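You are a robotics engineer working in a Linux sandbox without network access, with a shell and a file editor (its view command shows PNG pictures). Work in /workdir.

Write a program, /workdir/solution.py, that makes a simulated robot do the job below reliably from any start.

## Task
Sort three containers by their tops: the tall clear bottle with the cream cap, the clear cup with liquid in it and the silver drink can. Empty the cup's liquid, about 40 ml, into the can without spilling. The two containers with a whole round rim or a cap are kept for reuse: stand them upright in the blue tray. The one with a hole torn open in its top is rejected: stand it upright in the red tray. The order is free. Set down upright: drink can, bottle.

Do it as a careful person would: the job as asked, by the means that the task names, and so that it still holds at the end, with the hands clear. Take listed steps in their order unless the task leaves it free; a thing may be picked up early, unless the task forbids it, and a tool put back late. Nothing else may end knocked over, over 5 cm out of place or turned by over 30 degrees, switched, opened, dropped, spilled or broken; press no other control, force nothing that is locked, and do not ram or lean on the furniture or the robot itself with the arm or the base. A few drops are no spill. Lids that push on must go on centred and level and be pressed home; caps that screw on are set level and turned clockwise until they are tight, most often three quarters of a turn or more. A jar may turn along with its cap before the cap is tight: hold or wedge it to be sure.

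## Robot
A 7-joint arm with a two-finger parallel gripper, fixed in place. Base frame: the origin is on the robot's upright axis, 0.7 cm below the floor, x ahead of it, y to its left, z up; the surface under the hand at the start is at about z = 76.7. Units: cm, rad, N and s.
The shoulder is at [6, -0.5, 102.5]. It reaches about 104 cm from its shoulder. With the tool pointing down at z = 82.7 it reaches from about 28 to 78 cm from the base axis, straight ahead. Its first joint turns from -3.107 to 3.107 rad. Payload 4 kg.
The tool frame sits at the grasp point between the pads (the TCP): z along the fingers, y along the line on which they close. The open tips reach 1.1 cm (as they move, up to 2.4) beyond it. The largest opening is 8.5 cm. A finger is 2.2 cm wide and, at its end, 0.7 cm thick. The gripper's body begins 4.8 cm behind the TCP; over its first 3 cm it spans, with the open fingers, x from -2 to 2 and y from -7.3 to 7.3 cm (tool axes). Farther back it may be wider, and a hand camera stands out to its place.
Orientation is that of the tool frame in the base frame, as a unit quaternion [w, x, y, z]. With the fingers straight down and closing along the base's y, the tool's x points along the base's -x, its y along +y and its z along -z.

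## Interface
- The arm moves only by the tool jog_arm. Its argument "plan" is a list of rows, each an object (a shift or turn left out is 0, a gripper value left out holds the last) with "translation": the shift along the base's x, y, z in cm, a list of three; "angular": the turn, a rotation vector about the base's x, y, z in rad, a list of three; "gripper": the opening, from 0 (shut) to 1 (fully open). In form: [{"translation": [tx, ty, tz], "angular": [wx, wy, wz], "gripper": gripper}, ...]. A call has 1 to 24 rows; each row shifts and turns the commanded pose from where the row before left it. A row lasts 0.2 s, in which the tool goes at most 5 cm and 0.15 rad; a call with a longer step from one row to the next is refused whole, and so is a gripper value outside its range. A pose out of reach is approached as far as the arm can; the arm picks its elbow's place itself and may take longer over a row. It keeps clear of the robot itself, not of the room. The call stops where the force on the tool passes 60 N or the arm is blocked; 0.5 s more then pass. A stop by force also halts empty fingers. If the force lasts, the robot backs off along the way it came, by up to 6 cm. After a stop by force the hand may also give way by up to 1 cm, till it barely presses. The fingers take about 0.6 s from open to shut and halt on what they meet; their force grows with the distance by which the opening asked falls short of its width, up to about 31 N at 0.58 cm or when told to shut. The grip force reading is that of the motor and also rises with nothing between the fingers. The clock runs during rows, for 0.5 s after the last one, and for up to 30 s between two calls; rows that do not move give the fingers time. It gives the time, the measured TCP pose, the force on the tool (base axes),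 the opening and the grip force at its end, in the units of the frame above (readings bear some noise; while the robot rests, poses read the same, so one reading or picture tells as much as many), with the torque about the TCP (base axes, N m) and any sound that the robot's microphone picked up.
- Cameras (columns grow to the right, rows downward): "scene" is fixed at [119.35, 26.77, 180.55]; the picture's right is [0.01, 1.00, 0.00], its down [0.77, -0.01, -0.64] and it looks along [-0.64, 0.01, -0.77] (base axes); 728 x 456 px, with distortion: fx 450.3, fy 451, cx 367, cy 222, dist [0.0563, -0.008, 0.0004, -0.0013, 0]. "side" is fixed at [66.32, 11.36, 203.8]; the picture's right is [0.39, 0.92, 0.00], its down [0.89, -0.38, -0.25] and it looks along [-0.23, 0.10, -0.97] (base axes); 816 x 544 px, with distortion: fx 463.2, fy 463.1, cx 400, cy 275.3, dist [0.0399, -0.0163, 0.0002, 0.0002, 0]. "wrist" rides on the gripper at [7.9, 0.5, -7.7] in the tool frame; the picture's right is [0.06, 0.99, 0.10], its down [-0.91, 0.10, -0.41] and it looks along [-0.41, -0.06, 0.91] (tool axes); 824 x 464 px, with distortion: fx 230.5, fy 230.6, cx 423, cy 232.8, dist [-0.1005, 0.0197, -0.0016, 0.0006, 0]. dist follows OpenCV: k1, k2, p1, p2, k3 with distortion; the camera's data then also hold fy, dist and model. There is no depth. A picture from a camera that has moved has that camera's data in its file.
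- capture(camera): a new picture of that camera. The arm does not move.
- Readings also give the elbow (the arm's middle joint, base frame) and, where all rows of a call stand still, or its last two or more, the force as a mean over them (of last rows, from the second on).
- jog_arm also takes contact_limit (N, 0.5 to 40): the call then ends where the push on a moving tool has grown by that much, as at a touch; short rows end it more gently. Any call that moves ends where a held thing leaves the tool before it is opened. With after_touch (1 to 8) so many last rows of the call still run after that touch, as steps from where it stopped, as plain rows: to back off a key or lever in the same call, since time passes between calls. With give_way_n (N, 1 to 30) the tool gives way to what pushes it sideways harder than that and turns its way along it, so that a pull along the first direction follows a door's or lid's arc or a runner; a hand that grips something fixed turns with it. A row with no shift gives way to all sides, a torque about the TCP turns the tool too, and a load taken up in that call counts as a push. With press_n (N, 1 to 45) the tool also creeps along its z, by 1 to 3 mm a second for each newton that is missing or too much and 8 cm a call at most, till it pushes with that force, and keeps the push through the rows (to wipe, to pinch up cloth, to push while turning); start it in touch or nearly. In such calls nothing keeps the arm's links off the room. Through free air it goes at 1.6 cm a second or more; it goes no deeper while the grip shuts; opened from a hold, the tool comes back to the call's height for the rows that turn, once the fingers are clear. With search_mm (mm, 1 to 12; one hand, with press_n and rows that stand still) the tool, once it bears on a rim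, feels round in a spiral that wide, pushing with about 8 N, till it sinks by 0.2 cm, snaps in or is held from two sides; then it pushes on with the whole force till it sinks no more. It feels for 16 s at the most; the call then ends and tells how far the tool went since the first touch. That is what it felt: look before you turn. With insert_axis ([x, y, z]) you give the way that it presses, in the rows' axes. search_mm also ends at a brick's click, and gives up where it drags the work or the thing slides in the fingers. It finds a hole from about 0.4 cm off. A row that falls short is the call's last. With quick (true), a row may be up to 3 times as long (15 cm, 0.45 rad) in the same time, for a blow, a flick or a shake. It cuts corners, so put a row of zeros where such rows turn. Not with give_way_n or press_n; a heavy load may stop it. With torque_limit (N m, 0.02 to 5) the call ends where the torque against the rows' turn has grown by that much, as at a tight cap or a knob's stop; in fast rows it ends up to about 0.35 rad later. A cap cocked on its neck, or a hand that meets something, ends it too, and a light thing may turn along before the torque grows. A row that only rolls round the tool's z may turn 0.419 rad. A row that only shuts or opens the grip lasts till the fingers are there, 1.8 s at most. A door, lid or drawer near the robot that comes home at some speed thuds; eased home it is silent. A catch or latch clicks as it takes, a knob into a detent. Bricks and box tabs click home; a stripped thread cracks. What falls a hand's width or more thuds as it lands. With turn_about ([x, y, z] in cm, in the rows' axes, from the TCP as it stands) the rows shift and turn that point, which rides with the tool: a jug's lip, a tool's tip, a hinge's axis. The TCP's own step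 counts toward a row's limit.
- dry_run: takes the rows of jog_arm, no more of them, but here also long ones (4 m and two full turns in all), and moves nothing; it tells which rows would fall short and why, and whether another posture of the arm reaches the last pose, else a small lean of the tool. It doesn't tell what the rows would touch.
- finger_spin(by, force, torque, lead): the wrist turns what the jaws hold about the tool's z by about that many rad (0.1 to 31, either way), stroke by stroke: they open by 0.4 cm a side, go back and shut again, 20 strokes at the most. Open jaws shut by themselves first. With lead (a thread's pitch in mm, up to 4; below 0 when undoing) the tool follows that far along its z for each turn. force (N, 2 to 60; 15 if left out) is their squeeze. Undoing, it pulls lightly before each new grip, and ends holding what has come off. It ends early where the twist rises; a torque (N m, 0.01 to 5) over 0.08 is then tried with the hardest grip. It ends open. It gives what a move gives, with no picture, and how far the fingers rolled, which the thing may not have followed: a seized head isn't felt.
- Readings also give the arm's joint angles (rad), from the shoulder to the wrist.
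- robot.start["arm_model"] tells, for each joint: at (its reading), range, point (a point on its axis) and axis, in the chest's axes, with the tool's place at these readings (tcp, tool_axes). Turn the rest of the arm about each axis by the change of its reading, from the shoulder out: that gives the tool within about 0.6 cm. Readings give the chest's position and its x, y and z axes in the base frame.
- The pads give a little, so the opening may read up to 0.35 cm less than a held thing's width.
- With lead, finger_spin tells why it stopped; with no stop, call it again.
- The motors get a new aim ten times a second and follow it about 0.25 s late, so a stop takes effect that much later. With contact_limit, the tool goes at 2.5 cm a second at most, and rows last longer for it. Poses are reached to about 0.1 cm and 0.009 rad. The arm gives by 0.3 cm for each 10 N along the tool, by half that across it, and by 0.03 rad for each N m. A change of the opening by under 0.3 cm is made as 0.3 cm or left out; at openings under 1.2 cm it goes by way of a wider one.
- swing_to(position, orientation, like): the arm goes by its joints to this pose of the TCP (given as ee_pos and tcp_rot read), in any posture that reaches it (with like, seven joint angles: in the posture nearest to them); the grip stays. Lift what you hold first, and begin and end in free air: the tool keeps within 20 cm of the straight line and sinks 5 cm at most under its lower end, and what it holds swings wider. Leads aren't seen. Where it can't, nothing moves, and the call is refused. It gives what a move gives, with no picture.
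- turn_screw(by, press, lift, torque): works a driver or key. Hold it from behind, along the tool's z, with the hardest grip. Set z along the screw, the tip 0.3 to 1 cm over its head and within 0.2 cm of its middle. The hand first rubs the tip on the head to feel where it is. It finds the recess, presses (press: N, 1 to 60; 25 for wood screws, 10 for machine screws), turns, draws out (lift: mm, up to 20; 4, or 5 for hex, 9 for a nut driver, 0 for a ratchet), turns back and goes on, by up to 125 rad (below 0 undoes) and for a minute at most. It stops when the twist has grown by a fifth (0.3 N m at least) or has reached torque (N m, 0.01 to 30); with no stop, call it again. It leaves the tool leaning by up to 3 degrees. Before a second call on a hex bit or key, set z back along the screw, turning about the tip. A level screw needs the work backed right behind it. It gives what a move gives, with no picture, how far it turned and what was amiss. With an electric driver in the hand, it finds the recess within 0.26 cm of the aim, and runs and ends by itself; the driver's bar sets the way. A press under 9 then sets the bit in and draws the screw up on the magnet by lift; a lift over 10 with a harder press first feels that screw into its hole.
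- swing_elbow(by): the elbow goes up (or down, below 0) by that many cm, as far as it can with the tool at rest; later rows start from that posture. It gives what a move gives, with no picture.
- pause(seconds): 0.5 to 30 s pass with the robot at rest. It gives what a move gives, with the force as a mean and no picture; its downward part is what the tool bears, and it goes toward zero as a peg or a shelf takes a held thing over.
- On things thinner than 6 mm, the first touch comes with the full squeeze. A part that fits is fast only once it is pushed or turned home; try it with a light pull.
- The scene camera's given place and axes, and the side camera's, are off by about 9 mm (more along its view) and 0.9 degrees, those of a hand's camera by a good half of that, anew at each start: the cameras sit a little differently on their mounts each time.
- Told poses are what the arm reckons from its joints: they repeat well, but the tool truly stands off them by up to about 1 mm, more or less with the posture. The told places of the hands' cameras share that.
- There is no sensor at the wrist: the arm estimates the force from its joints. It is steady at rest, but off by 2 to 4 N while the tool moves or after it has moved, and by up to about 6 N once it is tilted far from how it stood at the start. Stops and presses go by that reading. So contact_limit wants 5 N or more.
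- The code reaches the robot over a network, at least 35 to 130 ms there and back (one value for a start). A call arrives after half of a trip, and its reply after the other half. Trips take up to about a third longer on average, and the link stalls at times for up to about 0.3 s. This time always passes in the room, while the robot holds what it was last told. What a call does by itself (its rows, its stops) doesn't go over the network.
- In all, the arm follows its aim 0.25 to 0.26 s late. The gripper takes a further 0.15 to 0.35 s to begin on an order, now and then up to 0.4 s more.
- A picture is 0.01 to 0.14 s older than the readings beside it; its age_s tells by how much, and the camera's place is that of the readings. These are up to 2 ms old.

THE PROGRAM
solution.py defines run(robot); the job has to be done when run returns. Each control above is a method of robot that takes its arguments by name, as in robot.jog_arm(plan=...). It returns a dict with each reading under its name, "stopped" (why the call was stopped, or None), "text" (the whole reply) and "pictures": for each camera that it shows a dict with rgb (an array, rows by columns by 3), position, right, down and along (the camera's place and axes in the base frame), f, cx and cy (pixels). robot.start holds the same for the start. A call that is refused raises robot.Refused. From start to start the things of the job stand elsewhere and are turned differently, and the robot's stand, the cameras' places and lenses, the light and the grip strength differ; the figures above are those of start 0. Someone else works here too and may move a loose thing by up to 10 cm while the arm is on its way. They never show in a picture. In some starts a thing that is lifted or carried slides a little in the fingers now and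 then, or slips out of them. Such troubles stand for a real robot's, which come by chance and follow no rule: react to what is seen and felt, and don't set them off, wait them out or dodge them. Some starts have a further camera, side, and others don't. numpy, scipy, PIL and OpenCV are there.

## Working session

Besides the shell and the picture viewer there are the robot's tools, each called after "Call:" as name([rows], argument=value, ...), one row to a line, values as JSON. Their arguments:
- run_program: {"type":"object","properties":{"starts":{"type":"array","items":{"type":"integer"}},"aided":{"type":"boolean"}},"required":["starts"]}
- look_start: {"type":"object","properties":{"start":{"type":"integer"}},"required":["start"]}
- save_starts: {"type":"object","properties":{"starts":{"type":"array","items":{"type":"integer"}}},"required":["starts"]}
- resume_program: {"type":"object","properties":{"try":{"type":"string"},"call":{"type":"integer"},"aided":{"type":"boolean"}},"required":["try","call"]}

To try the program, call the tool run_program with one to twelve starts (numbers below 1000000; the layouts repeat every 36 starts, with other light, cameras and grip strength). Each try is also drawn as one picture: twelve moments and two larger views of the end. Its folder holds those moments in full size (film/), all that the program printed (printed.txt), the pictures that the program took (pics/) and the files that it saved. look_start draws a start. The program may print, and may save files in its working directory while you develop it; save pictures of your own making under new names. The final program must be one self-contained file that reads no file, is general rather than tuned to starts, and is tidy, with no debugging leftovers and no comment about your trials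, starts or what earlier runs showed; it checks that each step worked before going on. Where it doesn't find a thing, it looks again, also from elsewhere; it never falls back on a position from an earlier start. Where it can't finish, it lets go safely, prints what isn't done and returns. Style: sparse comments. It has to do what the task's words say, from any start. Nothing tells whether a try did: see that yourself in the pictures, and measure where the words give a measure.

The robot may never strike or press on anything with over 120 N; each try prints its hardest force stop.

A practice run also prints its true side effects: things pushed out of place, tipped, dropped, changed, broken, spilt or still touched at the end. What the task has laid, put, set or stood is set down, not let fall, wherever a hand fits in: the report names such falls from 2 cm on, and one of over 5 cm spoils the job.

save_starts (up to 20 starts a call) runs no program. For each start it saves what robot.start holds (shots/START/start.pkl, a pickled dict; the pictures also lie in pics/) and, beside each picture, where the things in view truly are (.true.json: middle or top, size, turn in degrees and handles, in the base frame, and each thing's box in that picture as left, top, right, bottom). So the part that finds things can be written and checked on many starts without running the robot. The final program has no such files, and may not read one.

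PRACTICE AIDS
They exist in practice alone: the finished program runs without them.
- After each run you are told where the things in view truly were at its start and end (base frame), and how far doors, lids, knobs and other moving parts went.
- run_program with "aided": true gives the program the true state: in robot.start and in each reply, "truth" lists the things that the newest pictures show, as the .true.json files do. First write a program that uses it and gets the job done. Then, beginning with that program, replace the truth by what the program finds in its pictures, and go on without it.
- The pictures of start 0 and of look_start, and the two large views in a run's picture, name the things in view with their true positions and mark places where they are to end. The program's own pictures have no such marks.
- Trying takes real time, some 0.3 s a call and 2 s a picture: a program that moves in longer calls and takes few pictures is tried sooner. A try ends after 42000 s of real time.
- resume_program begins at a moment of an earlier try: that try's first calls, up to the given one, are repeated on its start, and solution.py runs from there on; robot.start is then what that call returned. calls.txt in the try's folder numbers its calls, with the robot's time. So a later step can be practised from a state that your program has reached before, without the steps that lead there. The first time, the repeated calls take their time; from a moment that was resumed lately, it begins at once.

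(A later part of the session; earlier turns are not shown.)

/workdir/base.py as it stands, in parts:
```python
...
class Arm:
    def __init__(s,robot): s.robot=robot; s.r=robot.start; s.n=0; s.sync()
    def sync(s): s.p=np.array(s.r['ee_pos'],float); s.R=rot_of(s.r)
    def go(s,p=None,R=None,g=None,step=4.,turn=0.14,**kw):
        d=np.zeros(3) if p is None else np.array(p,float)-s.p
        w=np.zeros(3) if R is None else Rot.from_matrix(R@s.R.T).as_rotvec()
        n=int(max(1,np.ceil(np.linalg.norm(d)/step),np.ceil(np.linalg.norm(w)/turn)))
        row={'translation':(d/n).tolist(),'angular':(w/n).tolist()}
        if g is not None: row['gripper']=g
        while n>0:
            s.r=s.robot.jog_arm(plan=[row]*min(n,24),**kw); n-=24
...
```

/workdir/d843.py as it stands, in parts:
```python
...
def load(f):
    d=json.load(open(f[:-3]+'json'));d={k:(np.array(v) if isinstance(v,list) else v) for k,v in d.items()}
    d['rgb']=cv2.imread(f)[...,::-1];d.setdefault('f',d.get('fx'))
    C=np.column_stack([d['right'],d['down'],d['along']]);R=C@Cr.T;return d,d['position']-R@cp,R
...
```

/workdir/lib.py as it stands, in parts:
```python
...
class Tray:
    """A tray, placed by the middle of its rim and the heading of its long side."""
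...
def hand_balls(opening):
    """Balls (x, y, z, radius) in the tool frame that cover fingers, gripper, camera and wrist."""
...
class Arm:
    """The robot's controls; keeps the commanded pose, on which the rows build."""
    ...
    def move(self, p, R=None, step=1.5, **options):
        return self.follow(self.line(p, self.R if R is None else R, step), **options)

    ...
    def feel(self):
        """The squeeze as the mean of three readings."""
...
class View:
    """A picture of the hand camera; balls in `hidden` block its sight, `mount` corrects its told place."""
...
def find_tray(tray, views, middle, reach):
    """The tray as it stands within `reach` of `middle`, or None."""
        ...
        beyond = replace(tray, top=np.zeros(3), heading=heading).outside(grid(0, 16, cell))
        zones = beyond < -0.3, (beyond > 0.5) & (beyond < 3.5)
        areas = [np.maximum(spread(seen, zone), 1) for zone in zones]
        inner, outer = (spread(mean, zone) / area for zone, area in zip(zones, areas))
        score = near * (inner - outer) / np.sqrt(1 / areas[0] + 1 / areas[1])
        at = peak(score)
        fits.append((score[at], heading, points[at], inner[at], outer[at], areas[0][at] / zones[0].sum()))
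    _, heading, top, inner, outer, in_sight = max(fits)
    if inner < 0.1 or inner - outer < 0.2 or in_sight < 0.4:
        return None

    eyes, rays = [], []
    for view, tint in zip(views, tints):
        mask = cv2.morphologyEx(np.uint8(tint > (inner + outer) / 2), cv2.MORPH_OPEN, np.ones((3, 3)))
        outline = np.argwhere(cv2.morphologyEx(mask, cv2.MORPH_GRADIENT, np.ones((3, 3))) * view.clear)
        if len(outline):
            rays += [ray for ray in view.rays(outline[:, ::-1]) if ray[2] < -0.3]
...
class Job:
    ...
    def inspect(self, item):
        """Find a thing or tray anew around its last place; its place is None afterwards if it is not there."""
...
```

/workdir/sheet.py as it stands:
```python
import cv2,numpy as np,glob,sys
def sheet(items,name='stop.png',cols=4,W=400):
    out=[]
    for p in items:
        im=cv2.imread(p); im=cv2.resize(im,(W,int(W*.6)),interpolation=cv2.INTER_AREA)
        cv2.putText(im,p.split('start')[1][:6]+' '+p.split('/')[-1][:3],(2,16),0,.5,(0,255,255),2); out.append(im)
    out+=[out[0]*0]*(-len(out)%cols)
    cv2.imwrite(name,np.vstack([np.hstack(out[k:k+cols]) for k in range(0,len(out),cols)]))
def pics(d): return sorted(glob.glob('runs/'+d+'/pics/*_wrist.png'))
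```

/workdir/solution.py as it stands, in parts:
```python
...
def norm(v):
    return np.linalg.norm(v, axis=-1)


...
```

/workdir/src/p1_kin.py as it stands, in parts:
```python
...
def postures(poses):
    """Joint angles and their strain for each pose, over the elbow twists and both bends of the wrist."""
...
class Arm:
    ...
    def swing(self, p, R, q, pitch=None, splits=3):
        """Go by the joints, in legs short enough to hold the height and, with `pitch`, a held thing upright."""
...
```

Call:
run_program(starts=[753048,970960,277745,156391,909045,856990,557831,547610,650323])

```text
start 753048: the program ran to its end; ended at 610 s after 330 calls; force stops 0; side effects: none; picture: runs/094_start753048/film.png
truly, at the start (base frame, cm): alcohol dipping cup middle [38.8, -4.4, 79.7], turned -114.0 degrees; empty drink can middle [30.3, 12.0, 84.0], turned 58.0 degrees; blue sorting tray middle [39.7, 37.8, 78.7], turned -9.0 degrees; red sorting tray middle [30.7, 69.4, 78.7], turned 176.0 degrees; alcohol bottle middle [86.7, 24.2, 86.3], turned -157.0 degrees
truly, at the end (base frame, cm): alcohol dipping cup middle [38.9, 33.3, 80.1], turned -79.0 degrees; empty drink can middle [30.8, 69.6, 84.4], turned 64.0 degrees; blue sorting tray middle [39.7, 37.8, 78.7], turned -9.0 degrees; red sorting tray middle [30.7, 69.4, 78.7], turned 176.0 degrees; alcohol bottle middle [40.4, 42.4, 85.5], turned -113.0 degrees; bottle cap middle [40.4, 42.4, 93.7], turned -113.0 degrees; grey heating plate plug middle [55.2, 24.6, 79.8], turned -1.0 degrees; power strip switch middle [59.3, 24.5, 79.6], turned to -11.0 degrees (shut -11.0, open 11.0); grey USB plug middle [63.0, 24.5, 84.0], turned -1.0 degrees; white phone charger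 middle [63.0, 24.5, 80.9], turned -1.0 degrees; yellow power strip middle [60.8, 24.5, 78.1], turned -1.0 degrees; white charging lead middle [62.5, 15.6, 81.0]; black iron plug middle [66.6, 24.4, 79.8], turned -1.0 degrees; grey heating plate cord middle [55.2, -1.8, 77.4]; white charging plug middle [62.7, 2.5, 77.1], turned 84.0 degrees
truly, parts that move: heating plate switch turns from -11 (shut) to 11 (open) degrees: -11 at the start, -11 to -11 on the way, -11 at the end; soldering iron switch turns from -11 (shut) to 11 (open) degrees: -11 at the start, -11 to -11 on the way, -11 at the end; power strip switch turns from -11 (shut) to 11 (open) degrees: -11 at the start, -11 to -11 on the way, -11 at the end; parts scale tare button slides from 0 (shut) to 2 (open) mm: -0 at the start, -0 to -0 on the way, -0 at the end; pliers handle turns from 0 (shut) to 32 (open) degrees: -0 at the start, -0 to -0 on the way, -0 at the end

start 970960: the program ran to its end; ended at 601 s after 326 calls; force stops 0; side effects: none; picture: runs/094_start970960/film.png
truly, at the start (base frame, cm): alcohol dipping cup middle [40.0, -6.8, 79.2], turned -45.0 degrees; empty drink can middle [32.6, 13.2, 83.4], turned -148.0 degrees; blue sorting tray middle [46.7, 29.8, 78.1], turned 95.0 degrees; red sorting tray middle [37.4, 56.7, 78.1], turned -125.0 degrees; alcohol bottle middle [85.7, 18.6, 85.7], turned -155.0 degrees
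truly, at the end (base frame, cm): alcohol dipping cup middle [51.4, 30.3, 79.6], turned 32.0 degrees; empty drink can middle [37.6, 56.8, 83.8], turned -79.0 degrees; blue sorting tray middle [46.8, 29.9, 78.1], turned 95.0 degrees; red sorting tray middle [37.5, 56.7, 78.1], turned -125.0 degrees; alcohol bottle middle [42.1, 29.5, 84.9], turned -150.0 degrees; bottle cap middle [42.1, 29.5, 93.2], turned -150.0 degrees; grey USB plug middle [62.1, 18.1, 83.4], turned 1.0 degrees; grey heating plate plug middle [54.3, 18.1, 79.3], turned 1.0 degrees; white tablet frame middle [70.3, 35.7, 77.6], turned -90.0 degrees; white phone charger middle [62.1, 18.1, 80.4], turned 1.0 degrees; power strip switch middle [58.4, 18.1, 79.0], turned to -11.0 degrees (shut -11.0, open 11.0); beige rag middle [59.6, 58.6, 76.2], its own corners [[52.9, 64.9, 76.2], [51.6, 55.2, 76.2], [66.2, 52.5, 76.2], [67.6, 62.2, 76.3]], 100% lying open; yellow power strip middle [59.9, 18.1, 77.5], turned 1.0 degrees; black iron plug middle [65.7, 18.2, 79.3], turned 1.0 degrees; silver side key middle [74.8, 47.9, 77.7], turned -90.0 degrees; tweezer leaf middle [73.9, 54.9, 78.0], turned to -0.0 degrees (shut 0.0, open 4.0)
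truly, parts that move: heating plate switch turns from -11 (shut) to 11 (open) degrees: -11 at the start, -11 to -11 on the way, -11 at the end; power strip switch turns from -11 (shut) to 11 (open) degrees: -11 at the start, -11 to -11 on the way, -11 at the end; pliers handle turns from 0 (shut) to 32 (open) degrees: -0 at the start, -0 to -0 on the way, -0 at the end; tweezer leaf turns from 0 (shut) to 4 (open) degrees: -0 at the start, -0 to -0 on the way, -0 at the end; soldering iron switch turns from -11 (shut) to 11 (open) degrees: -11 at the start, -11 to -11 on the way, -11 at the end; parts scale tare button slides from 0 (shut) to 2 (open) mm: -0 at the start, -0 to -0 on the way, -0 at the end

start 277745: the program ran to its end; ended at 616 s after 334 calls; force stops 0; side effects: none; picture: runs/094_start277745/film.png
truly, at the start (base frame, cm): alcohol dipping cup middle [40.1, -5.9, 79.2], turned -31.0 degrees; empty drink can middle [34.2, 9.7, 83.5], turned 53.0 degrees; blue sorting tray middle [44.4, 30.5, 78.2], turned 103.0 degrees; red sorting tray middle [29.4, 60.5, 78.2], turned -52.0 degrees; alcohol bottle middle [85.6, 18.5, 85.8], turned -152.0 degrees
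truly, at the end (base frame, cm): alcohol dipping cup middle [40.3, 29.5, 79.6], turned 33.0 degrees; empty drink can middle [29.6, 60.3, 83.9], turned 144.0 degrees; blue sorting tray middle [44.4, 30.5, 78.2], turned 103.0 degrees; red sorting tray middle [29.4, 60.5, 78.2], turned -52.0 degrees; alcohol bottle middle [48.7, 31.5, 85.0], turned -130.0 degrees; bottle cap middle [48.7, 31.5, 93.2], turned -130.0 degrees; grey heating plate plug middle [54.3, 16.1, 79.3], turned 4.0 degrees; beige rag middle [57.3, 56.9, 76.2], its own corners [[50.2, 62.8, 76.3], [49.4, 53.0, 76.3], [64.2, 51.2, 76.2], [64.9, 61.0, 76.3]], 100% lying open; grey USB plug middle [62.1, 16.7, 83.5], turned 4.0 degrees; power strip switch middle [58.4, 16.4, 79.1], turned to -11.0 degrees (shut -11.0, open 11.0); white phone charger middle [62.1, 16.7, 80.4], turned 4.0 degrees; yellow power strip middle [59.9, 16.5, 77.6], turned 4.0 degrees; white tablet frame middle [71.8, 35.9, 77.7], turned -93.0 degrees; black iron plug middle [65.7, 16.9, 79.3], turned 4.0 degrees; black glass surround middle [54.8, 69.5, 77.4], turned -118.0 degrees; tweezer leaf middle [71.7, 54.0, 78.0], turned to -0.0 degrees (shut 0.0, open 4.0)
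truly, parts that move: heating plate switch turns from -11 (shut) to 11 (open) degrees: -11 at the start, -11 to -11 on the way, -11 at the end; power strip switch turns from -11 (shut) to 11 (open) degrees: -11 at the start, -11 to -11 on the way, -11 at the end; pliers handle turns from 0 (shut) to 32 (open) degrees: 0.1 at the start, 0.1 to 0.1 on the way, 0.1 at the end; tweezer leaf turns from 0 (shut) to 4 (open) degrees: -0 at the start, -0 to -0 on the way, -0 at the end; soldering iron switch turns from -11 (shut) to 11 (open) degrees: -11 at the start, -11 to -11 on the way, -11 at the end; parts scale tare button slides from 0 (shut) to 2 (open) mm: -0 at the start, -0 to -0 on the way, -0 at the end

start 156391: the program ran to its end; ended at 619 s after 325 calls; force stops 0; side effects: none; picture: runs/094_start156391/film.png
truly, at the start (base frame, cm): alcohol dipping cup middle [35.1, -18.7, 78.7], turned -179.0 degrees; empty drink can middle [26.9, -0.8, 82.9], turned -108.0 degrees; blue sorting tray middle [36.8, 39.3, 77.6], turned 10.0 degrees; red sorting tray middle [33.2, 66.9, 77.6], turned -99.0 degrees; alcohol bottle middle [84.0, 13.3, 85.2], turned -159.0 degrees; grey heating plate cord middle [51.4, -11.4, 76.4]; white charging lead middle [59.3, 5.8, 79.8]; white charging plug middle [59.1, -7.5, 76.0], turned 84.0 degrees; blue test phone middle [58.7, -15.2, 76.0], turned 87.0 degrees; brown power strip cord middle [47.6, -29.0, 76.2]; clear screw pot middle [65.9, -12.1, 77.1], turned -93.0 degrees; grey heating plate plug middle [52.6, 14.9, 78.8], turned -3.0 degrees; white phone charger middle [60.4, 14.5, 79.9], turned -3.0 degrees; heating plate switch middle [53.4, -36.6, 80.5], turned to -11.0 degrees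 (shut -11.0, open 11.0); power strip switch middle [56.7, 14.7, 78.5], turned to -11.0 degrees (shut -11.0, open 11.0); white cleaning dish middle [66.3, -22.2, 77.4], turned -93.0 degrees
truly, at the end (base frame, cm): alcohol dipping cup middle [35.9, 43.9, 79.1], turned -126.0 degrees; empty drink can middle [33.2, 66.9, 83.3], turned -86.0 degrees; blue sorting tray middle [36.8, 39.3, 77.6], turned 10.0 degrees; red sorting tray middle [33.2, 66.9, 77.6], turned -99.0 degrees; alcohol bottle middle [37.6, 34.8, 84.4], turned -102.0 degrees; bottle cap middle [37.6, 34.8, 92.7], turned -102.0 degrees; grey heating plate plug middle [52.6, 14.9, 78.8], turned -3.0 degrees; power strip switch middle [56.7, 14.7, 78.5], turned to -11.0 degrees (shut -11.0, open 11.0); grey USB plug middle [60.4, 14.5, 82.9], turned -3.0 degrees; white phone charger middle [60.4, 14.5, 79.9], turned -3.0 degrees; yellow power strip middle [58.2, 14.6, 77.0], turned -3.0 degrees
truly, parts that move: heating plate switch turns from -11 (shut) to 11 (open) degrees: -11 at the start, -11 to -11 on the way, -11 at the end; power strip switch turns from -11 (shut) to 11 (open) degrees: -11 at the start, -11 to -11 on the way, -11 at the end; pliers handle turns from 0 (shut) to 32 (open) degrees: -0 at the start, -0 to -0 on the way, -0 at the end; tweezer leaf turns from 0 (shut) to 4 (open) degrees: -0 at the start, -0 to -0 on the way, -0 at the end; soldering iron switch turns from -11 (shut) to 11 (open) degrees: -11 at the start, -11 to -11 on the way, -11 at the end; parts scale tare button slides from 0 (shut) to 2 (open) mm: -0 at the start, -0 to -0 on the way, -0 at the end

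start 909045: the program ran to its end; ended at 843 s after 449 calls; force stops 0; side effects: drink can tipped; spilled 14 ml or g; drink can was dropped, not set down; something was spilt; picture: runs/094_start909045/film.png
truly, at the start (base frame, cm): alcohol dipping cup middle [40.9, 1.6, 78.6], turned -39.0 degrees; empty drink can middle [37.1, 9.5, 82.8], turned 113.0 degrees; blue sorting tray middle [39.8, 25.8, 77.5], turned 92.0 degrees; red sorting tray middle [32.6, 54.6, 77.5], turned -57.0 degrees; alcohol bottle middle [86.3, 20.1, 85.1], turned -153.0 degrees; grey heating plate plug middle [54.9, 18.2, 78.7], turned 3.0 degrees; grey USB plug middle [62.7, 18.6, 82.8], turned 3.0 degrees; power strip switch middle [59.0, 18.4, 78.4], turned to -11.0 degrees (shut -11.0, open 11.0); white phone charger middle [62.7, 18.6, 79.8], turned 3.0 degrees
truly, at the end (base frame, cm): alcohol dipping cup middle [46.3, 23.2, 79.0], turned 31.0 degrees; empty drink can middle [38.7, 22.9, 80.9], turned 176.0 degrees; blue sorting tray middle [39.5, 26.1, 77.5], turned 92.0 degrees; red sorting tray middle [32.6, 54.6, 77.5], turned -57.0 degrees; alcohol bottle middle [86.3, 20.1, 85.1], turned -153.0 degrees
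truly, parts that move: power strip switch turns from -11 (shut) to 11 (open) degrees: -11 at the start, -11 to -11 on the way, -11 at the end; heating plate switch turns from -11 (shut) to 11 (open) degrees: -11 at the start, -11 to -11 on the way, -11 at the end; pliers handle turns from 0 (shut) to 32 (open) degrees: -0 at the start, -0 to -0 on the way, -0 at the end; tweezer leaf turns from 0 (shut) to 4 (open) degrees: -0 at the start, -0 to -0 on the way, -0 at the end; soldering iron switch turns from -11 (shut) to 11 (open) degrees: -11 at the start, -11 to -11 on the way, -11 at the end; parts scale tare button slides from 0 (shut) to 2 (open) mm: -0 at the start, -0 to -0 on the way, -0 at the end
Trouble: the can slipped out of the fingers.
Trouble: the can is no longer where it stood.
Trouble: the can was not found standing on the bench.
Trouble: the can was not found standing on the bench.
Trouble: the blue tray was not found standing on the bench.
Trouble: the blue tray was not found standing on the bench.
Trouble: the blue tray was not found standing on the bench.
Trouble: the blue tray was not found standing on the bench.
Trouble: the blue tray was not found standing on the bench.
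Trouble: the blue tray was not found standing on the bench.
Trouble: the blue tray was not found standing on the bench.
Trouble: the blue tray was not found standing on the bench.
Trouble: the can was not found standing on the bench.
Trouble: the can was not found standing on the bench.
Trouble: the can was not found standing on the bench.
Trouble: the can was not found standing on the bench.
Trouble: the blue tray was not found standing on the bench.
Trouble: the blue tray was not found standing on the bench.
Trouble: the blue tray was not found standing on the bench.
Trouble: the blue tray was not found standing on the bench.
Not done: the cup does not stand in the blue tray.
Not done: the can does not stand in the red tray.
Not done: the bottle does not stand in the blue tray.

start 856990: the program ran to its end; ended at 600 s after 329 calls; force stops 0; side effects: none; picture: runs/094_start856990/film.png
truly, at the start (base frame, cm): alcohol dipping cup middle [24.5, 4.7, 79.2], turned 32.0 degrees; empty drink can middle [37.4, 9.2, 83.5], turned -1.0 degrees; blue sorting tray middle [27.7, 29.5, 78.2], turned -136.0 degrees; red sorting tray middle [32.1, 61.6, 78.2], turned -173.0 degrees; alcohol bottle middle [83.1, 18.0, 85.8], turned -155.0 degrees; grey heating plate cord middle [52.5, -9.0, 76.9]; blue test phone middle [60.0, -12.2, 76.6], turned 91.0 degrees; white charging plug middle [59.9, -4.5, 76.6], turned 88.0 degrees; brown power strip cord middle [49.5, -26.7, 76.8]; white charging lead middle [58.5, 8.7, 80.3]; heating plate switch middle [56.4, -33.9, 81.1], turned to -11.0 degrees (shut -11.0, open 11.0); clear screw pot middle [66.9, -8.6, 77.6], turned -89.0 degrees; white cleaning dish middle [68.1, -18.6, 77.9], turned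 -89.0 degrees; grey USB plug middle [59.5, 17.5, 83.4], turned 1.0 degrees; grey heating plate plug middle [51.7, 17.4, 79.3], turned 1.0 degrees; white phone charger middle [59.5, 17.5, 80.4], turned 1.0 degrees
truly, at the end (base frame, cm): alcohol dipping cup middle [24.4, 32.8, 79.6], turned 36.0 degrees; empty drink can middle [32.0, 61.9, 83.9], turned 25.0 degrees; blue sorting tray middle [27.7, 29.5, 78.2], turned -136.0 degrees; red sorting tray middle [32.1, 61.6, 78.2], turned -173.0 degrees; alcohol bottle middle [30.9, 26.1, 85.0], turned -92.0 degrees; bottle cap middle [30.9, 26.1, 93.2], turned -92.0 degrees; grey heating plate plug middle [51.7, 17.4, 79.3], turned 1.0 degrees; power strip switch middle [55.8, 17.4, 79.1], turned to -11.0 degrees (shut -11.0, open 11.0); grey USB plug middle [59.5, 17.5, 83.4], turned 1.0 degrees; white phone charger middle [59.5, 17.5, 80.4], turned 1.0 degrees; yellow power strip middle [57.3, 17.5, 77.6], turned 1.0 degrees
truly, parts that move: heating plate switch turns from -11 (shut) to 11 (open) degrees: -11 at the start, -11 to -11 on the way, -11 at the end; power strip switch turns from -11 (shut) to 11 (open) degrees: -11 at the start, -11 to -11 on the way, -11 at the end; pliers handle turns from 0 (shut) to 32 (open) degrees: -0 at the start, -0 to -0 on the way, -0 at the end; tweezer leaf turns from 0 (shut) to 4 (open) degrees: -0 at the start, -0 to -0 on the way, -0 at the end; soldering iron switch turns from -11 (shut) to 11 (open) degrees: -11 at the start, -11 to -11 on the way, -11 at the end; parts scale tare button slides from 0 (shut) to 2 (open) mm: -0 at the start, -0 to -0 on the way, -0 at the end

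start 557831: the program ran to its end; ended at 598 s after 327 calls; force stops 0; side effects: none; picture: runs/094_start557831/film.png
truly, at the start (base frame, cm): alcohol dipping cup middle [42.8, 7.6, 79.2], turned 2.0 degrees; empty drink can middle [30.9, 16.4, 83.4], turned 132.0 degrees; blue sorting tray middle [45.4, 36.7, 78.1], turned -74.0 degrees; red sorting tray middle [28.6, 61.9, 78.1], turned -9.0 degrees; alcohol bottle middle [86.6, 26.3, 85.7], turned -150.0 degrees
truly, at the end (base frame, cm): alcohol dipping cup middle [41.1, 35.5, 79.6], turned 65.0 degrees; empty drink can middle [28.6, 62.1, 83.8], turned -150.0 degrees; blue sorting tray middle [45.6, 36.7, 78.1], turned -75.0 degrees; red sorting tray middle [28.6, 61.9, 78.1], turned -9.0 degrees; alcohol bottle middle [49.8, 37.9, 84.9], turned -137.0 degrees; bottle cap middle [49.8, 37.9, 93.2], turned -137.0 degrees; grey heating plate plug middle [55.3, 23.0, 79.3], turned 6.0 degrees; grey USB plug middle [63.1, 23.8, 83.4], turned 6.0 degrees; power strip switch middle [59.4, 23.4, 79.0], turned to -11.0 degrees (shut -11.0, open 11.0); beige rag middle [57.0, 63.8, 76.2], its own corners [[49.8, 69.6, 76.2], [49.3, 59.7, 76.2], [64.1, 58.4, 76.2], [64.6, 68.2, 76.3]], 100% lying open; white phone charger middle [63.1, 23.8, 80.4], turned 6.0 degrees; yellow power strip middle [60.9, 23.5, 77.5], turned 6.0 degrees; white tablet frame middle [71.4, 43.9, 77.6], turned -101.0 degrees; black iron plug middle [66.7, 24.1, 79.3], turned 6.0 degrees; black glass surround middle [54.2, 76.4, 77.3], turned -116.0 degrees
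truly, parts that move: heating plate switch turns from -11 (shut) to 11 (open) degrees: -11 at the start, -11 to -11 on the way, -11 at the end; power strip switch turns from -11 (shut) to 11 (open) degrees: -11 at the start, -11 to -11 on the way, -11 at the end; tweezer leaf turns from 0 (shut) to 4 (open) degrees: -0 at the start, -0 to -0 on the way, -0 at the end; pliers handle turns from 0 (shut) to 32 (open) degrees: -0 at the start, -0 to -0 on the way, -0 at the end; soldering iron switch turns from -11 (shut) to 11 (open) degrees: -11 at the start, -11 to -11 on the way, -11 at the end; parts scale tare button slides from 0 (shut) to 2 (open) mm: -0 at the start, -0 to -0 on the way, -0 at the end

start 547610: the program ran to its end; ended at 576 s after 325 calls; force stops 0; side effects: none; picture: runs/094_start547610/film.png
truly, at the start (base frame, cm): alcohol dipping cup middle [34.0, 7.4, 79.2], turned 43.0 degrees; empty drink can middle [42.7, 19.4, 83.5], turned 10.0 degrees; blue sorting tray middle [38.9, 37.6, 78.2], turned 165.0 degrees; red sorting tray middle [34.5, 70.4, 78.2], turned -17.0 degrees; alcohol bottle middle [85.0, 22.4, 85.8], turned -155.0 degrees
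truly, at the end (base frame, cm): alcohol dipping cup middle [40.1, 41.9, 79.6], turned 49.0 degrees; empty drink can middle [34.6, 70.6, 83.9], turned 26.0 degrees; blue sorting tray middle [38.9, 37.6, 78.2], turned 165.0 degrees; red sorting tray middle [34.5, 70.4, 78.2], turned -17.0 degrees; alcohol bottle middle [37.7, 33.0, 85.0], turned -105.0 degrees; bottle cap middle [37.7, 33.0, 93.2], turned -105.0 degrees; grey heating plate plug middle [53.5, 21.7, 79.3], turned 1.0 degrees; grey USB plug middle [61.3, 21.8, 83.5], turned 1.0 degrees; power strip switch middle [57.6, 21.7, 79.1], turned to -11.0 degrees (shut -11.0, open 11.0); white phone charger middle [61.3, 21.8, 80.4], turned 1.0 degrees; yellow power strip middle [59.1, 21.8, 77.6], turned 1.0 degrees; black iron plug middle [64.9, 21.8, 79.3], turned 1.0 degrees; white charging lead middle [60.4, 13.0, 80.3]
truly, parts that move: heating plate switch turns from -11 (shut) to 11 (open) degrees: -11 at the start, -11 to -11 on the way, -11 at the end; power strip switch turns from -11 (shut) to 11 (open) degrees: -11 at the start, -11 to -11 on the way, -11 at the end; tweezer leaf turns from 0 (shut) to 4 (open) degrees: -0 at the start, -0 to -0 on the way, -0 at the end; pliers handle turns from 0 (shut) to 32 (open) degrees: -0 at the start, -0 to -0 on the way, -0 at the end; soldering iron switch turns from -11 (shut) to 11 (open) degrees: -11 at the start, -11 to -11 on the way, -11 at the end; parts scale tare button slides from 0 (shut) to 2 (open) mm: -0 at the start, -0 to -0 on the way, -0 at the end

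start 650323: the program ran to its end; ended at 600 s after 328 calls; force stops 0; side effects: none; picture: runs/094_start650323/film.png
truly, at the start (base frame, cm): alcohol dipping cup middle [41.4, -7.0, 78.7], turned -54.0 degrees; empty drink can middle [39.7, 8.8, 83.0], turned 161.0 degrees; blue sorting tray middle [32.5, 31.4, 77.7], turned 97.0 degrees; red sorting tray middle [31.2, 52.8, 77.7], turned 54.0 degrees; alcohol bottle middle [86.2, 18.7, 85.3], turned -153.0 degrees; grey heating plate plug middle [54.9, 16.9, 78.8], turned 3.0 degrees; grey USB plug middle [62.7, 17.3, 82.9], turned 3.0 degrees; white charging lead middle [62.0, 8.5, 79.8]; power strip switch middle [59.0, 17.1, 78.6], turned to -11.0 degrees (shut -11.0, open 11.0); white phone charger middle [62.7, 17.3, 79.9], turned 3.0 degrees; grey heating plate cord middle [56.6, -9.4, 76.4]; yellow power strip middle [60.5, 17.2, 77.1], turned 3.0 degrees; black iron plug middle [66.3, 17.5, 78.8], turned 3.0 degrees; white charging plug middle [63.8, -4.6, 76.1], turned 90.0 degrees
truly, at the end (base frame, cm): alcohol dipping cup middle [37.1, 32.1, 79.1], turned 42.0 degrees; empty drink can middle [31.4, 53.0, 83.4], turned -131.0 degrees; blue sorting tray middle [32.4, 31.4, 77.7], turned 97.0 degrees; red sorting tray middle [31.2, 52.8, 77.7], turned 54.0 degrees; alcohol bottle middle [27.8, 30.7, 84.5], turned -72.0 degrees; bottle cap middle [27.8, 30.7, 92.7], turned -72.0 degrees; grey heating plate plug middle [54.9, 16.9, 78.8], turned 3.0 degrees; power strip switch middle [59.0, 17.1, 78.6], turned to -11.0 degrees (shut -11.0, open 11.0); grey USB plug middle [62.7, 17.3, 82.9], turned 3.0 degrees; white phone charger middle [62.7, 17.3, 79.9],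 turned 3.0 degrees; yellow power strip middle [60.5, 17.2, 77.1], turned 3.0 degrees; white charging lead middle [62.0, 8.5, 79.8]; black iron plug middle [66.3, 17.5, 78.8], turned 3.0 degrees
truly, parts that move: power strip switch turns from -11 (shut) to 11 (open) degrees: -11 at the start, -11 to -11 on the way, -11 at the end; heating plate switch turns from -11 (shut) to 11 (open) degrees: -11 at the start, -11 to -11 on the way, -11 at the end; pliers handle turns from 0 (shut) to 32 (open) degrees: -0 at the start, -0 to -0 on the way, -0 at the end; tweezer leaf turns from 0 (shut) to 4 (open) degrees: -0 at the start, -0 to -0 on the way, -0 at the end; soldering iron switch turns from -11 (shut) to 11 (open) degrees: -11 at the start, -11 to -11 on the way, -11 at the end; parts scale tare button slides from 0 (shut) to 2 (open) mm: -0 at the start, -0 to -0 on the way, -0 at the end
```

```bash
cd /workdir && python3 - <<'E'
from sheet import *
import json
a=pics('094_start909045')
n=[int(p[-13:-10]) for p in a];k=int(np.argmax(np.diff(n)));print(n[k-3:k+6])
sheet(a[k-3:k+5])
for p in a[k-1:k+3]:print(json.load(open(p[:-3]+'json'))['position'])
E
sed -n 122,290p runs/094_start909045/calls.txt | awk '{printf "%s",substr($4,1,1)} END{print ""}'; awk '$1>235 && $1<280{printf "%s:%s:%s ",$1,$2,substr($4,1,3)}' runs/094_start909045/calls.txt; ls runs/094_start909045/film
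```

```text
[134, 143, 148, 151, 321, 328, 331, 336, 340]
[37.26, 11.43, 119.31]
[37.04, 11.32, 104.08]
[36.49, 38.56, 119.32]
[43.28, 36.52, 111.88]
jpcjjjjppjjjppjjjppjjjppjjjppjjjppjjjppjjjppjjjppjjjppjjjppjjjppjjjppjjjppjjjppjjjppjjjppjjjppjjjppjjjppjjjppjjjppjjjppjjjppjjjppjjjppjjjppjjjppjjjppjjsppjppjjsdpcjjjsdp
236:445.3:jog 237:446.2:jog 238:447.6:jog 239:448.8:pau 240:449.9:pau 241:451.2:jog 242:452.2:jog 243:453.8:jog 244:454.9:pau 245:456.0:pau 246:457.6:jog 247:458.6:jog 248:460.0:jog 249:461.1:pau 250:462.2:pau 251:463.8:jog 252:464.8:jog 253:466.4:jog 254:467.5:pau 255:468.6:pau 256:470.2:jog 257:471.2:jog 258:472.6:jog 259:473.7:pau 260:474.8:pau 261:476.4:jog 262:478.4:jog 263:480.0:jog 264:481.1:pau 265:482.2:pau 266:483.8:jog 267:484.8:jog 268:486.4:jog 269:487.5:pau 270:488.6:pau 271:490.4:jog 272:494.0:jog 273:496.7:swi 274:497.8:pau 275:498.9:pau 276:500.6:jog 277:501.7:pau 278:502.8:pau 279:504.6:jog 00_0s.png
01_23s.png
02_56s.png
03_84s.png
04_114s.png
05_194s.png
06_275s.png
07_340s.png
08_422s.png
09_524s.png
10_698s.png
11_843s.png
```

View /workdir/stop.png

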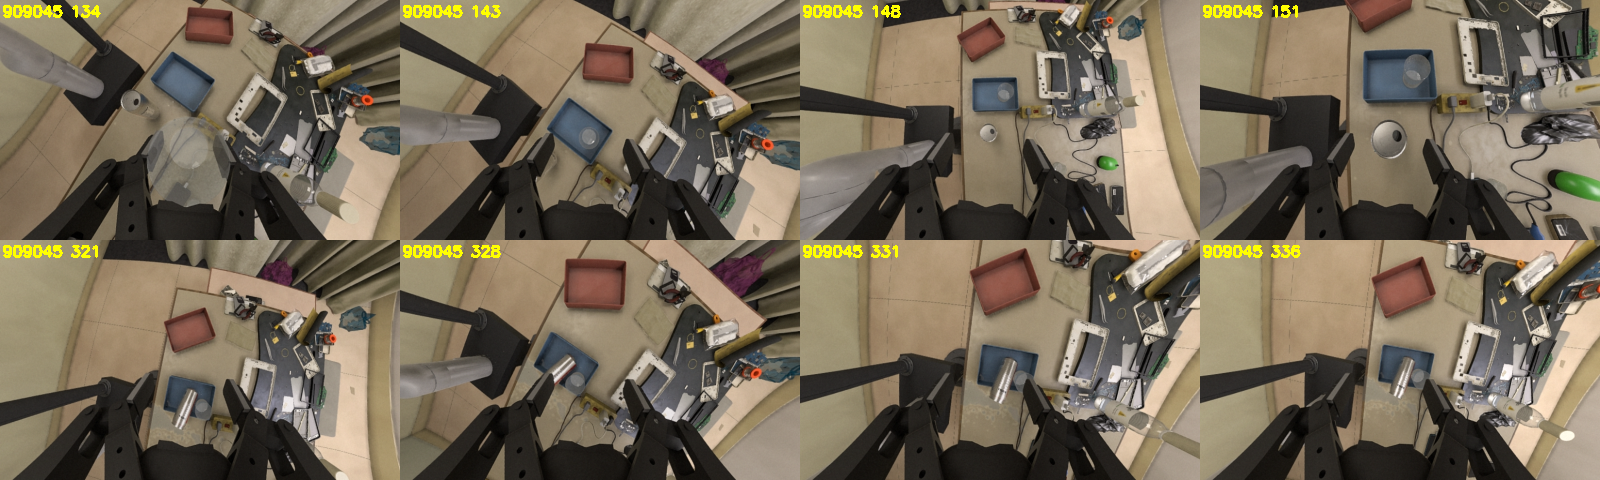

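```bash
cd /workdir && cat lib.py > solution.py && cat >> solution.py <<'E'


def run(robot):
    arm=Arm(robot)
    def show(tag):
        t=[t for t in robot.capture(camera="wrist").get('truth') or [] if t['name']=='empty drink can']
        r=arm.reading
        print(tag,r['t'],r['ee_pos'],'g',r['grip_width'],r['grip_force'],round(arm.feel(),2),r['stopped'],[(np.round(np.array(x['centre'])-r['ee_pos'],1).tolist(),x['tilt']) for x in t])
    show('start')
    for k in range(3):
        arm.move(arm.p+[0,9,0],step=1.0);show('move')
E
for d in $(ls -d runs/0[2-9]*_start* | tail -75); do [ -f $d/log.txt ] && awk '/# pinch/{l=$NF;n=NR} n&&NR>n&&NR<=n+6&&/jog_arm|swing_to/{for(i=1;i<NF;i++)if($i=="g")a[NR-n]=$(i+2)} END{if(n)printf "%s/%s/%s/%s ",l,a[1],a[2],a[3]}' $d/log.txt; done
```

```text
2.6/2.6/2.3/2.3 1.77/1.9/1.5/1.8 2.2/2.8/2.8/2.2 1.6/1.7/1.2/1.8 2.1/2.4/2.1/2.2 1.47/1.8/1.9/1.8 2.5/2.2/2.6/2.2 1.67/1.2/1.3/1.7 2.23/2.4/2.4/2.0 3.23/3.0/2.7/2.7 1.93/1.9/2.6/2.0 2.5/2.3/1.8/2.4 
```

Call:
resume_program(try="094_start909045", call=272, aided=true)

```text
start 909045: the program ran to its end; ended at 512 s after 15 calls; force stops 0; side effects: drink can is still touched; picture: runs/095_start909045/film.png
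truly, at the start (base frame, cm): alcohol dipping cup middle [40.9, 1.6, 78.6], turned -39.0 degrees; empty drink can middle [37.1, 9.5, 82.8], turned 113.0 degrees; blue sorting tray middle [39.8, 25.8, 77.5], turned 92.0 degrees; red sorting tray middle [32.6, 54.6, 77.5], turned -57.0 degrees; alcohol bottle middle [86.3, 20.1, 85.1], turned -153.0 degrees; grey heating plate plug middle [54.9, 18.2, 78.7], turned 3.0 degrees; grey USB plug middle [62.7, 18.6, 82.8], turned 3.0 degrees; power strip switch middle [59.0, 18.4, 78.4], turned to -11.0 degrees (shut -11.0, open 11.0); white phone charger middle [62.7, 18.6, 79.8], turned 3.0 degrees
truly, at the end (base frame, cm): alcohol dipping cup middle [44.3, 26.0, 79.0], turned 2.0 degrees; empty drink can middle [37.3, 36.4, 104.2], turned 113.0 degrees; blue sorting tray middle [39.8, 25.8, 77.5], turned 92.0 degrees; red sorting tray middle [32.6, 54.6, 77.5], turned -57.0 degrees; alcohol bottle middle [86.3, 20.1, 85.1], turned -153.0 degrees; grey heating plate plug middle [54.9, 18.2, 78.7], turned 3.0 degrees; grey USB plug middle [62.7, 18.6, 82.8], turned 3.0 degrees; power strip switch middle [59.0, 18.4, 78.4], turned to -11.0 degrees (shut -11.0, open 11.0); white phone charger middle [62.7, 18.6, 79.8], turned 3.0 degrees; yellow power strip middle [60.5, 18.5, 76.9], turned 3.0 degrees; black iron plug middle [66.3, 18.8, 78.7], turned 3.0 degrees
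truly, parts that move: power strip switch turns from -11 (shut) to 11 (open) degrees: -11 at the start, -11 to -11 on the way, -11 at the end; heating plate switch turns from -11 (shut) to 11 (open) degrees: -11 at the start, -11 to -11 on the way, -11 at the end; pliers handle turns from 0 (shut) to 32 (open) degrees: -0 at the start, -0 to -0 on the way, -0 at the end; tweezer leaf turns from 0 (shut) to 4 (open) degrees: -0 at the start, -0 to -0 on the way, -0 at the end; soldering iron switch turns from -11 (shut) to 11 (open) degrees: -11 at the start, -11 to -11 on the way, -11 at the end; parts scale tare button slides from 0 (shut) to 2 (open) mm: -0 at the start, -0 to -0 on the way, -0 at the end
start 494.0 [37.31, 8.98, 108.75] g 5.47 0.6 0.9 None [([0.1, 0.5, -4.5], 0)]
move 499.1 [37.28, 17.97, 108.81] g 5.47 1.6 1.0 None [([0.1, 0.5, -4.6], 0)]
move 504.2 [37.21, 26.95, 108.71] g 5.47 1.2 1.2 None [([0.1, 0.4, -4.6], 0)]
move 509.3 [37.24, 35.96, 108.76] g 5.47 0.8 1.03 None [([0.1, 0.5, -4.6], 0)]
```

```bash
cd /workdir && python3 - <<'E'
s=open('solution.py').read()
s=s[:s.index("    for k in range(3):\n        arm.move(arm.p+[0,9,0]")]+'''    for dy in (27,-27,27,-27):
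        arm.move(arm.p+[0,dy,0],step=1.0);show('move')
    for dy in (27,-27,27,-27):
        p=arm.p+[0,dy,0]
        (c,),(st,)=postures([(p,arm.R)])
        q=c[np.where(np.isfinite(st),norm(c-arm.joints),np.inf).argmin()]
        arm.swing(p,arm.R,q,58);show('swing')
        if arm.feel()<.4: break
'''
open('solution.py','w').write(s)
E
sed -n 1,118p src/p1_kin.py | sed -n 55,105p
```

```text
    strain = (3 * (np.maximum(0, 1 - margin / 0.6) ** 2).sum(-1) + 0.5 * q3 ** 2
              + np.maximum(0, 1 - np.abs(q6) / 0.35) + np.maximum(0, 2 - out / 10))
    barred = (margin.min(-1) < 0.1) | (np.abs(skew) > 1.1) | (out < 10) | (elbow[..., 2] < SHOULDER[2] + 3)
    for share, room in ((0, 12), (0.5, 10), (1, 14)):
        barred |= norm((elbow + share * (SHOULDER + wrist - elbow))[..., :2] - MAST) < room
    return q, np.where(barred, np.inf, strain)


@dataclass(eq=False)
class Station:
    """Poses that the arm can run through in one posture."""
    poses: list
    joints: np.ndarray
    cost: float
    heading: float
    pitch: float

    @property
    def grip(self):
        return self.heading, self.pitch


def stations(poses, cost, heading, pitch):
    if not np.isfinite(cost):
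        return []
    q, strain = postures(poses)
    jump = np.abs(np.diff(q, axis=0)).max((0, 2), initial=0)
    total = np.where(jump < 1.0, cost + strain.max(0) + jump, np.inf)
    best = total.reshape(-1, 5).argmin(1) + np.arange(0, len(total), 5)
    return [Station(poses, q[:, k], total[k], heading, pitch) for k in best if np.isfinite(total[k])]


def swing_cost(q0, q1, laden):
    cost = 0.15 * np.abs(q1 - q0).sum(-1)
    if not laden:
        return cost
    upright = forward(q0)[1][..., 2, :]
    cosine = np.min([(forward(q0 + s * (q1 - q0))[1][..., 2, :] * upright).sum(-1) for s in (0.25, 0.5, 0.75)], 0)
    lean = np.degrees(np.arccos(np.clip(cosine, -1, 1)))
    flips = q0[..., 5] * q1[..., 5] < 0  # a laden arm seldom finds a way through the straight wrist
    return np.where(lean < 30, cost + lean / 15 + 4 * flips, np.inf)


def rank(q, stages, laden):
    """The first stage's stations from which a held thing can go on through the later stages, best first."""
    if not all(stages):
        return []
    ahead = np.array([s.cost for s in stages[-1]])
    for here, there in zip(stages[-2::-1], stages[:0:-1]):
        entries, pitches = np.array([s.joints[0] for s in there]), np.array([s.pitch for s in there])
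        ahead = np.array([s.cost + np.min(swing_cost(s.joints[0], entries[pitches == s.pitch], True)
```

Call:
resume_program(try="094_start909045", call=272, aided=true)

```text
start 909045: the program ran to its end; ended at 565 s after 47 calls; force stops 0; side effects: drink can is still touched; picture: runs/096_start909045/film.png
truly, at the start (base frame, cm): alcohol dipping cup middle [40.9, 1.6, 78.6], turned -39.0 degrees; empty drink can middle [37.1, 9.5, 82.8], turned 113.0 degrees; blue sorting tray middle [39.8, 25.8, 77.5], turned 92.0 degrees; red sorting tray middle [32.6, 54.6, 77.5], turned -57.0 degrees; alcohol bottle middle [86.3, 20.1, 85.1], turned -153.0 degrees; grey heating plate plug middle [54.9, 18.2, 78.7], turned 3.0 degrees; grey USB plug middle [62.7, 18.6, 82.8], turned 3.0 degrees; power strip switch middle [59.0, 18.4, 78.4], turned to -11.0 degrees (shut -11.0, open 11.0); white phone charger middle [62.7, 18.6, 79.8], turned 3.0 degrees
truly, at the end (base frame, cm): alcohol dipping cup middle [44.3, 26.0, 79.0], turned 2.0 degrees; empty drink can middle [37.4, 9.5, 103.8], turned 113.0 degrees; blue sorting tray middle [39.8, 25.8, 77.5], turned 92.0 degrees; red sorting tray middle [32.6, 54.6, 77.5], turned -57.0 degrees; alcohol bottle middle [86.3, 20.1, 85.1], turned -153.0 degrees; grey heating plate plug middle [54.9, 18.2, 78.7], turned 3.0 degrees; grey USB plug middle [62.7, 18.6, 82.8], turned 3.0 degrees; white charging lead middle [62.1, 9.8, 79.7]; power strip switch middle [59.0, 18.4, 78.4], turned to -11.0 degrees (shut -11.0, open 11.0); white phone charger middle [62.7, 18.6, 79.8], turned 3.0 degrees; yellow power strip middle [60.5, 18.5, 76.9], turned 3.0 degrees; grey heating plate cord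 middle [56.8, -8.2, 76.3]; black iron plug middle [66.3, 18.8, 78.7], turned 3.0 degrees; white charging plug middle [64.0, -3.3, 75.9], turned 90.0 degrees
truly, parts that move: power strip switch turns from -11 (shut) to 11 (open) degrees: -11 at the start, -11 to -11 on the way, -11 at the end
start 494.0 [37.31, 8.98, 108.75] g 5.47 0.6 0.9 None [([0.1, 0.5, -4.5], 0)]
move 503.3 [37.29, 35.9, 108.77] g 5.47 0.6 0.8 None [([0.1, 0.5, -4.6], 0)]
move 512.6 [37.25, 8.93, 108.78] g 5.47 1.3 0.97 None [([0.1, 0.6, -4.6], 0)]
move 521.9 [37.23, 35.94, 108.79] g 5.47 0.7 0.83 None [([0.1, 0.5, -4.7], 0)]
move 531.2 [37.25, 8.92, 108.78] g 5.47 0.9 1.17 None [([0.1, 0.5, -4.8], 0)]
swing 536.9 [37.28, 35.98, 108.71] g 5.47 1.0 1.1 None [([0.1, 0.5, -4.8], 0)]
swing 544.7 [37.33, 8.91, 108.75] g 5.47 0.9 0.67 None [([0.1, 0.6, -5.0], 1)]
swing 552.6 [37.29, 36.0, 108.71] g 5.47 0.8 0.8 None [([0.1, 0.5, -5.0], 1)]
swing 560.4 [37.31, 8.98, 108.78] g 5.47 1.0 1.1 None [([0.1, 0.5, -5.0], 1)]
```

```bash
cd /workdir && python3 - <<'E'
s=open('solution.py').read()
s=s[:s.index("    for dy in (27,-27,27,-27):\n        arm.move")]+'''    print(robot.start['text'][:700])
'''
open('solution.py','w').write(s)
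E
```

```text
(no output)
```

Call:
resume_program(try="094_start909045", call=273, aided=true)

```text
start 909045: the program ran to its end; ended at 499 s after 3 calls; force stops 0; side effects: drink can tipped; spilled 14 ml or g; drink can was dropped, not set down; something was spilt; picture: runs/097_start909045/film.png
truly, at the start (base frame, cm): alcohol dipping cup middle [40.9, 1.6, 78.6], turned -39.0 degrees; empty drink can middle [37.1, 9.5, 82.8], turned 113.0 degrees; blue sorting tray middle [39.8, 25.8, 77.5], turned 92.0 degrees; red sorting tray middle [32.6, 54.6, 77.5], turned -57.0 degrees; alcohol bottle middle [86.3, 20.1, 85.1], turned -153.0 degrees; grey heating plate plug middle [54.9, 18.2, 78.7], turned 3.0 degrees; grey USB plug middle [62.7, 18.6, 82.8], turned 3.0 degrees; power strip switch middle [59.0, 18.4, 78.4], turned to -11.0 degrees (shut -11.0, open 11.0); white phone charger middle [62.7, 18.6, 79.8], turned 3.0 degrees
truly, at the end (base frame, cm): alcohol dipping cup middle [46.3, 23.2, 79.0], turned 31.0 degrees; empty drink can middle [38.7, 22.9, 80.9], turned 176.0 degrees; blue sorting tray middle [39.5, 26.1, 77.5], turned 92.0 degrees; red sorting tray middle [32.6, 54.6, 77.5], turned -57.0 degrees; alcohol bottle middle [86.3, 20.1, 85.1], turned -153.0 degrees; grey heating plate plug middle [54.9, 18.2, 78.7], turned 3.0 degrees; grey USB plug middle [62.7, 18.6, 82.8], turned 3.0 degrees; power strip switch middle [59.0, 18.4, 78.4], turned to -11.0 degrees (shut -11.0, open 11.0); white phone charger middle [62.7, 18.6, 79.8], turned 3.0 degrees; yellow power strip middle [60.5, 18.5, 76.9], turned 3.0 degrees
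truly, parts that move: power strip switch turns from -11 (shut) to 11 (open) degrees: -11 at the start, -11 to -11 on the way, -11 at the end
start 496.7 [36.94, 36.79, 108.78] g 5.43 0.1 0.1 None [([1.8, -13.9, -27.9], 69)]
t: 496.7
ee_pos: [36.94, 36.79, 108.78]
tcp_rot: [-0.215, 0.593, 0.757, 0.17]
force: [-1.0, -0.4, 2.1]
torque: [0.02, -0.16, -0.01]
grip_width: 5.43
grip_force: 0.1
joint angles: [0.508, 0.248, -0.04, 1.588, -0.564, 1.185, 1.454]
elbow: [15.31, 4.5, 143.31]
chest position: [0.0, 0.0, 102.47]
chest axes: [[1.0, 0.0, 0.0], [0.0, 1.0, 0.0], [0.0, 0.0, 1.0]]
heard: thud
```

```bash
cd /workdir && python3 - <<'E'
s=open('solution.py').read()
s=s[:s.index("    print(robot.start['text'][:700])")]+'''    r=robot.start
    A=dict(position=r['ee_pos'],orientation=r['tcp_rot'],like=r['joint angles']);print(A)
    B=dict(position=[36.94,36.85,108.75],orientation=[-0.215,0.593,0.757,0.17],like=[0.508,0.248,-0.04,1.588,-0.564,1.185,1.454])
    for dy in (27,-27):
        arm.move(arm.p+[0,dy,0],step=1.0);show('move')
    for to in (B,A,B,A):
        arm.reading=robot.swing_to(**to);show('swing')
        if arm.feel()<.4: break
'''
open('solution.py','w').write(s)
E
```

```text
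(no output)
```

Call:
resume_program(try="094_start909045", call=272, aided=true)

```text
start 909045: the program ran to its end; ended at 544 s after 37 calls; force stops 0; side effects: drink can is still touched; picture: runs/098_start909045/film.png
truly, at the start (base frame, cm): alcohol dipping cup middle [40.9, 1.6, 78.6], turned -39.0 degrees; empty drink can middle [37.1, 9.5, 82.8], turned 113.0 degrees; blue sorting tray middle [39.8, 25.8, 77.5], turned 92.0 degrees; red sorting tray middle [32.6, 54.6, 77.5], turned -57.0 degrees; alcohol bottle middle [86.3, 20.1, 85.1], turned -153.0 degrees; grey heating plate plug middle [54.9, 18.2, 78.7], turned 3.0 degrees; grey USB plug middle [62.7, 18.6, 82.8], turned 3.0 degrees; power strip switch middle [59.0, 18.4, 78.4], turned to -11.0 degrees (shut -11.0, open 11.0); white phone charger middle [62.7, 18.6, 79.8], turned 3.0 degrees
truly, at the end (base frame, cm): alcohol dipping cup middle [44.3, 26.0, 79.0], turned 2.0 degrees; empty drink can middle [37.5, 9.5, 104.0], turned 113.0 degrees; blue sorting tray middle [39.8, 25.8, 77.5], turned 92.0 degrees; red sorting tray middle [32.6, 54.6, 77.5], turned -57.0 degrees; alcohol bottle middle [86.3, 20.1, 85.1], turned -153.0 degrees; grey heating plate plug middle [54.9, 18.2, 78.7], turned 3.0 degrees; grey USB plug middle [62.7, 18.6, 82.8], turned 3.0 degrees; white charging lead middle [62.1, 9.8, 79.7]; power strip switch middle [59.0, 18.4, 78.4], turned to -11.0 degrees (shut -11.0, open 11.0); white phone charger middle [62.7, 18.6, 79.8], turned 3.0 degrees; yellow power strip middle [60.5, 18.5, 76.9], turned 3.0 degrees; grey heating plate cord middle [56.8, -8.2, 76.3]; black iron plug middle [66.3, 18.8, 78.7], turned 3.0 degrees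; white charging plug middle [64.0, -3.3, 75.9], turned 90.0 degrees
truly, parts that move: power strip switch turns from -11 (shut) to 11 (open) degrees: -11 at the start, -11 to -11 on the way, -11 at the end
start 494.0 [37.31, 8.98, 108.75] g 5.47 0.6 0.9 None [([0.1, 0.5, -4.5], 0)]
{'position': [37.31, 8.98, 108.75], 'orientation': [-0.169, 0.757, 0.592, 0.218], 'like': [-0.274, -0.042, -0.017, 1.922, -0.581, 1.314, 1.749]}
move 503.3 [37.29, 35.9, 108.77] g 5.47 0.6 0.8 None [([0.1, 0.5, -4.6], 0)]
move 512.6 [37.25, 8.93, 108.78] g 5.47 1.3 0.97 None [([0.1, 0.6, -4.6], 0)]
swing 517.7 [36.9, 36.88, 108.71] g 5.47 1.5 1.23 None [([-0.1, 0.5, -4.7], 0)]
swing 525.1 [37.31, 8.95, 108.77] g 5.47 0.8 1.13 None [([0.2, 0.6, -4.8], 1)]
swing 532.5 [36.88, 36.89, 108.72] g 5.47 1.4 1.23 None [([-0.1, 0.5, -4.7], 0)]
swing 539.6 [37.35, 8.93, 108.78] g 5.47 0.6 0.87 None [([0.0, 0.6, -4.8], 0)]
```

```bash
cd /workdir && cp solution.py exp_swing.py && cp final_v93.py solution.py
```

```text
(no output)
```

```bash
cd /workdir && cat > tr94.py <<'E'
import json,glob,pickle,cv2,numpy as np,lib,inspect
from lib import *
src=inspect.getsource(find_tray).replace("    if inner < 0.1","    print('   fit',heading,np.round(top,1),round(float(inner),2),round(float(outer),2),round(float(in_sight),2))\n    if inner < 0.1")
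exec(src,lib.__dict__)
F=sorted(glob.glob('runs/094_start909045/pics/*_wrist.png'))
def load(f):
    d=json.load(open(f[:-3]+'json'));d={k:(np.array(v) if isinstance(v,list) else v) for k,v in d.items()};d['rgb']=cv2.imread(f)[...,::-1];return d
d=load([f for f in F if '/321_' in f][0]);R=Rotation.from_quat([0.593,0.757,0.17,-0.215]).as_matrix();p=np.array([36.94,36.79,111.78-3])
ax=lambda d:np.column_stack([d['right'],d['down'],d['along']])
Cr=R.T@ax(d);cp=R.T@(d['position']-p);print(cp.round(1))
def view(f):
    d=load(f);R=ax(d)@Cr.T;p=d['position']-R@cp
    return View(d,[np.r_[p+R@b[:3],b[3]+.25] for b in hand_balls(8.5) if b[2]>-8],np.zeros(6))
k=[i for i,f in enumerate(F) if '/336_' in f][0]
for fs in(F[1:16],F[k:k+15]):
    V=[view(f) for f in fs]
    for t in(Tray("blue",(-1,.5,.5)),Tray("red",(1,-1,0))):
        r=lib.find_tray(t,V,np.array([30,0,79.5]),80);print(t.name,r and (r.top.round(1),round(r.heading)))
E
python3 tr94.py
```

```text
[ 7.1  0.  -8. ]
   fit 0 [39.5 26.5 79.5] 0.19 -0.15 1.0
blue (array([39.5, 26.1, 80. ]), 3)
   fit 30 [32.  55.  79.5] 0.49 0.2 1.0
red (array([32. , 54.5, 80.1]), 33)
   fit 0 [39.  26.5 79.5] 0.07 -0.14 1.0
blue None
   fit 30 [32.  55.  79.5] 0.5 0.2 1.0
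red (array([32.1, 54.6, 80.2]), 33)
```

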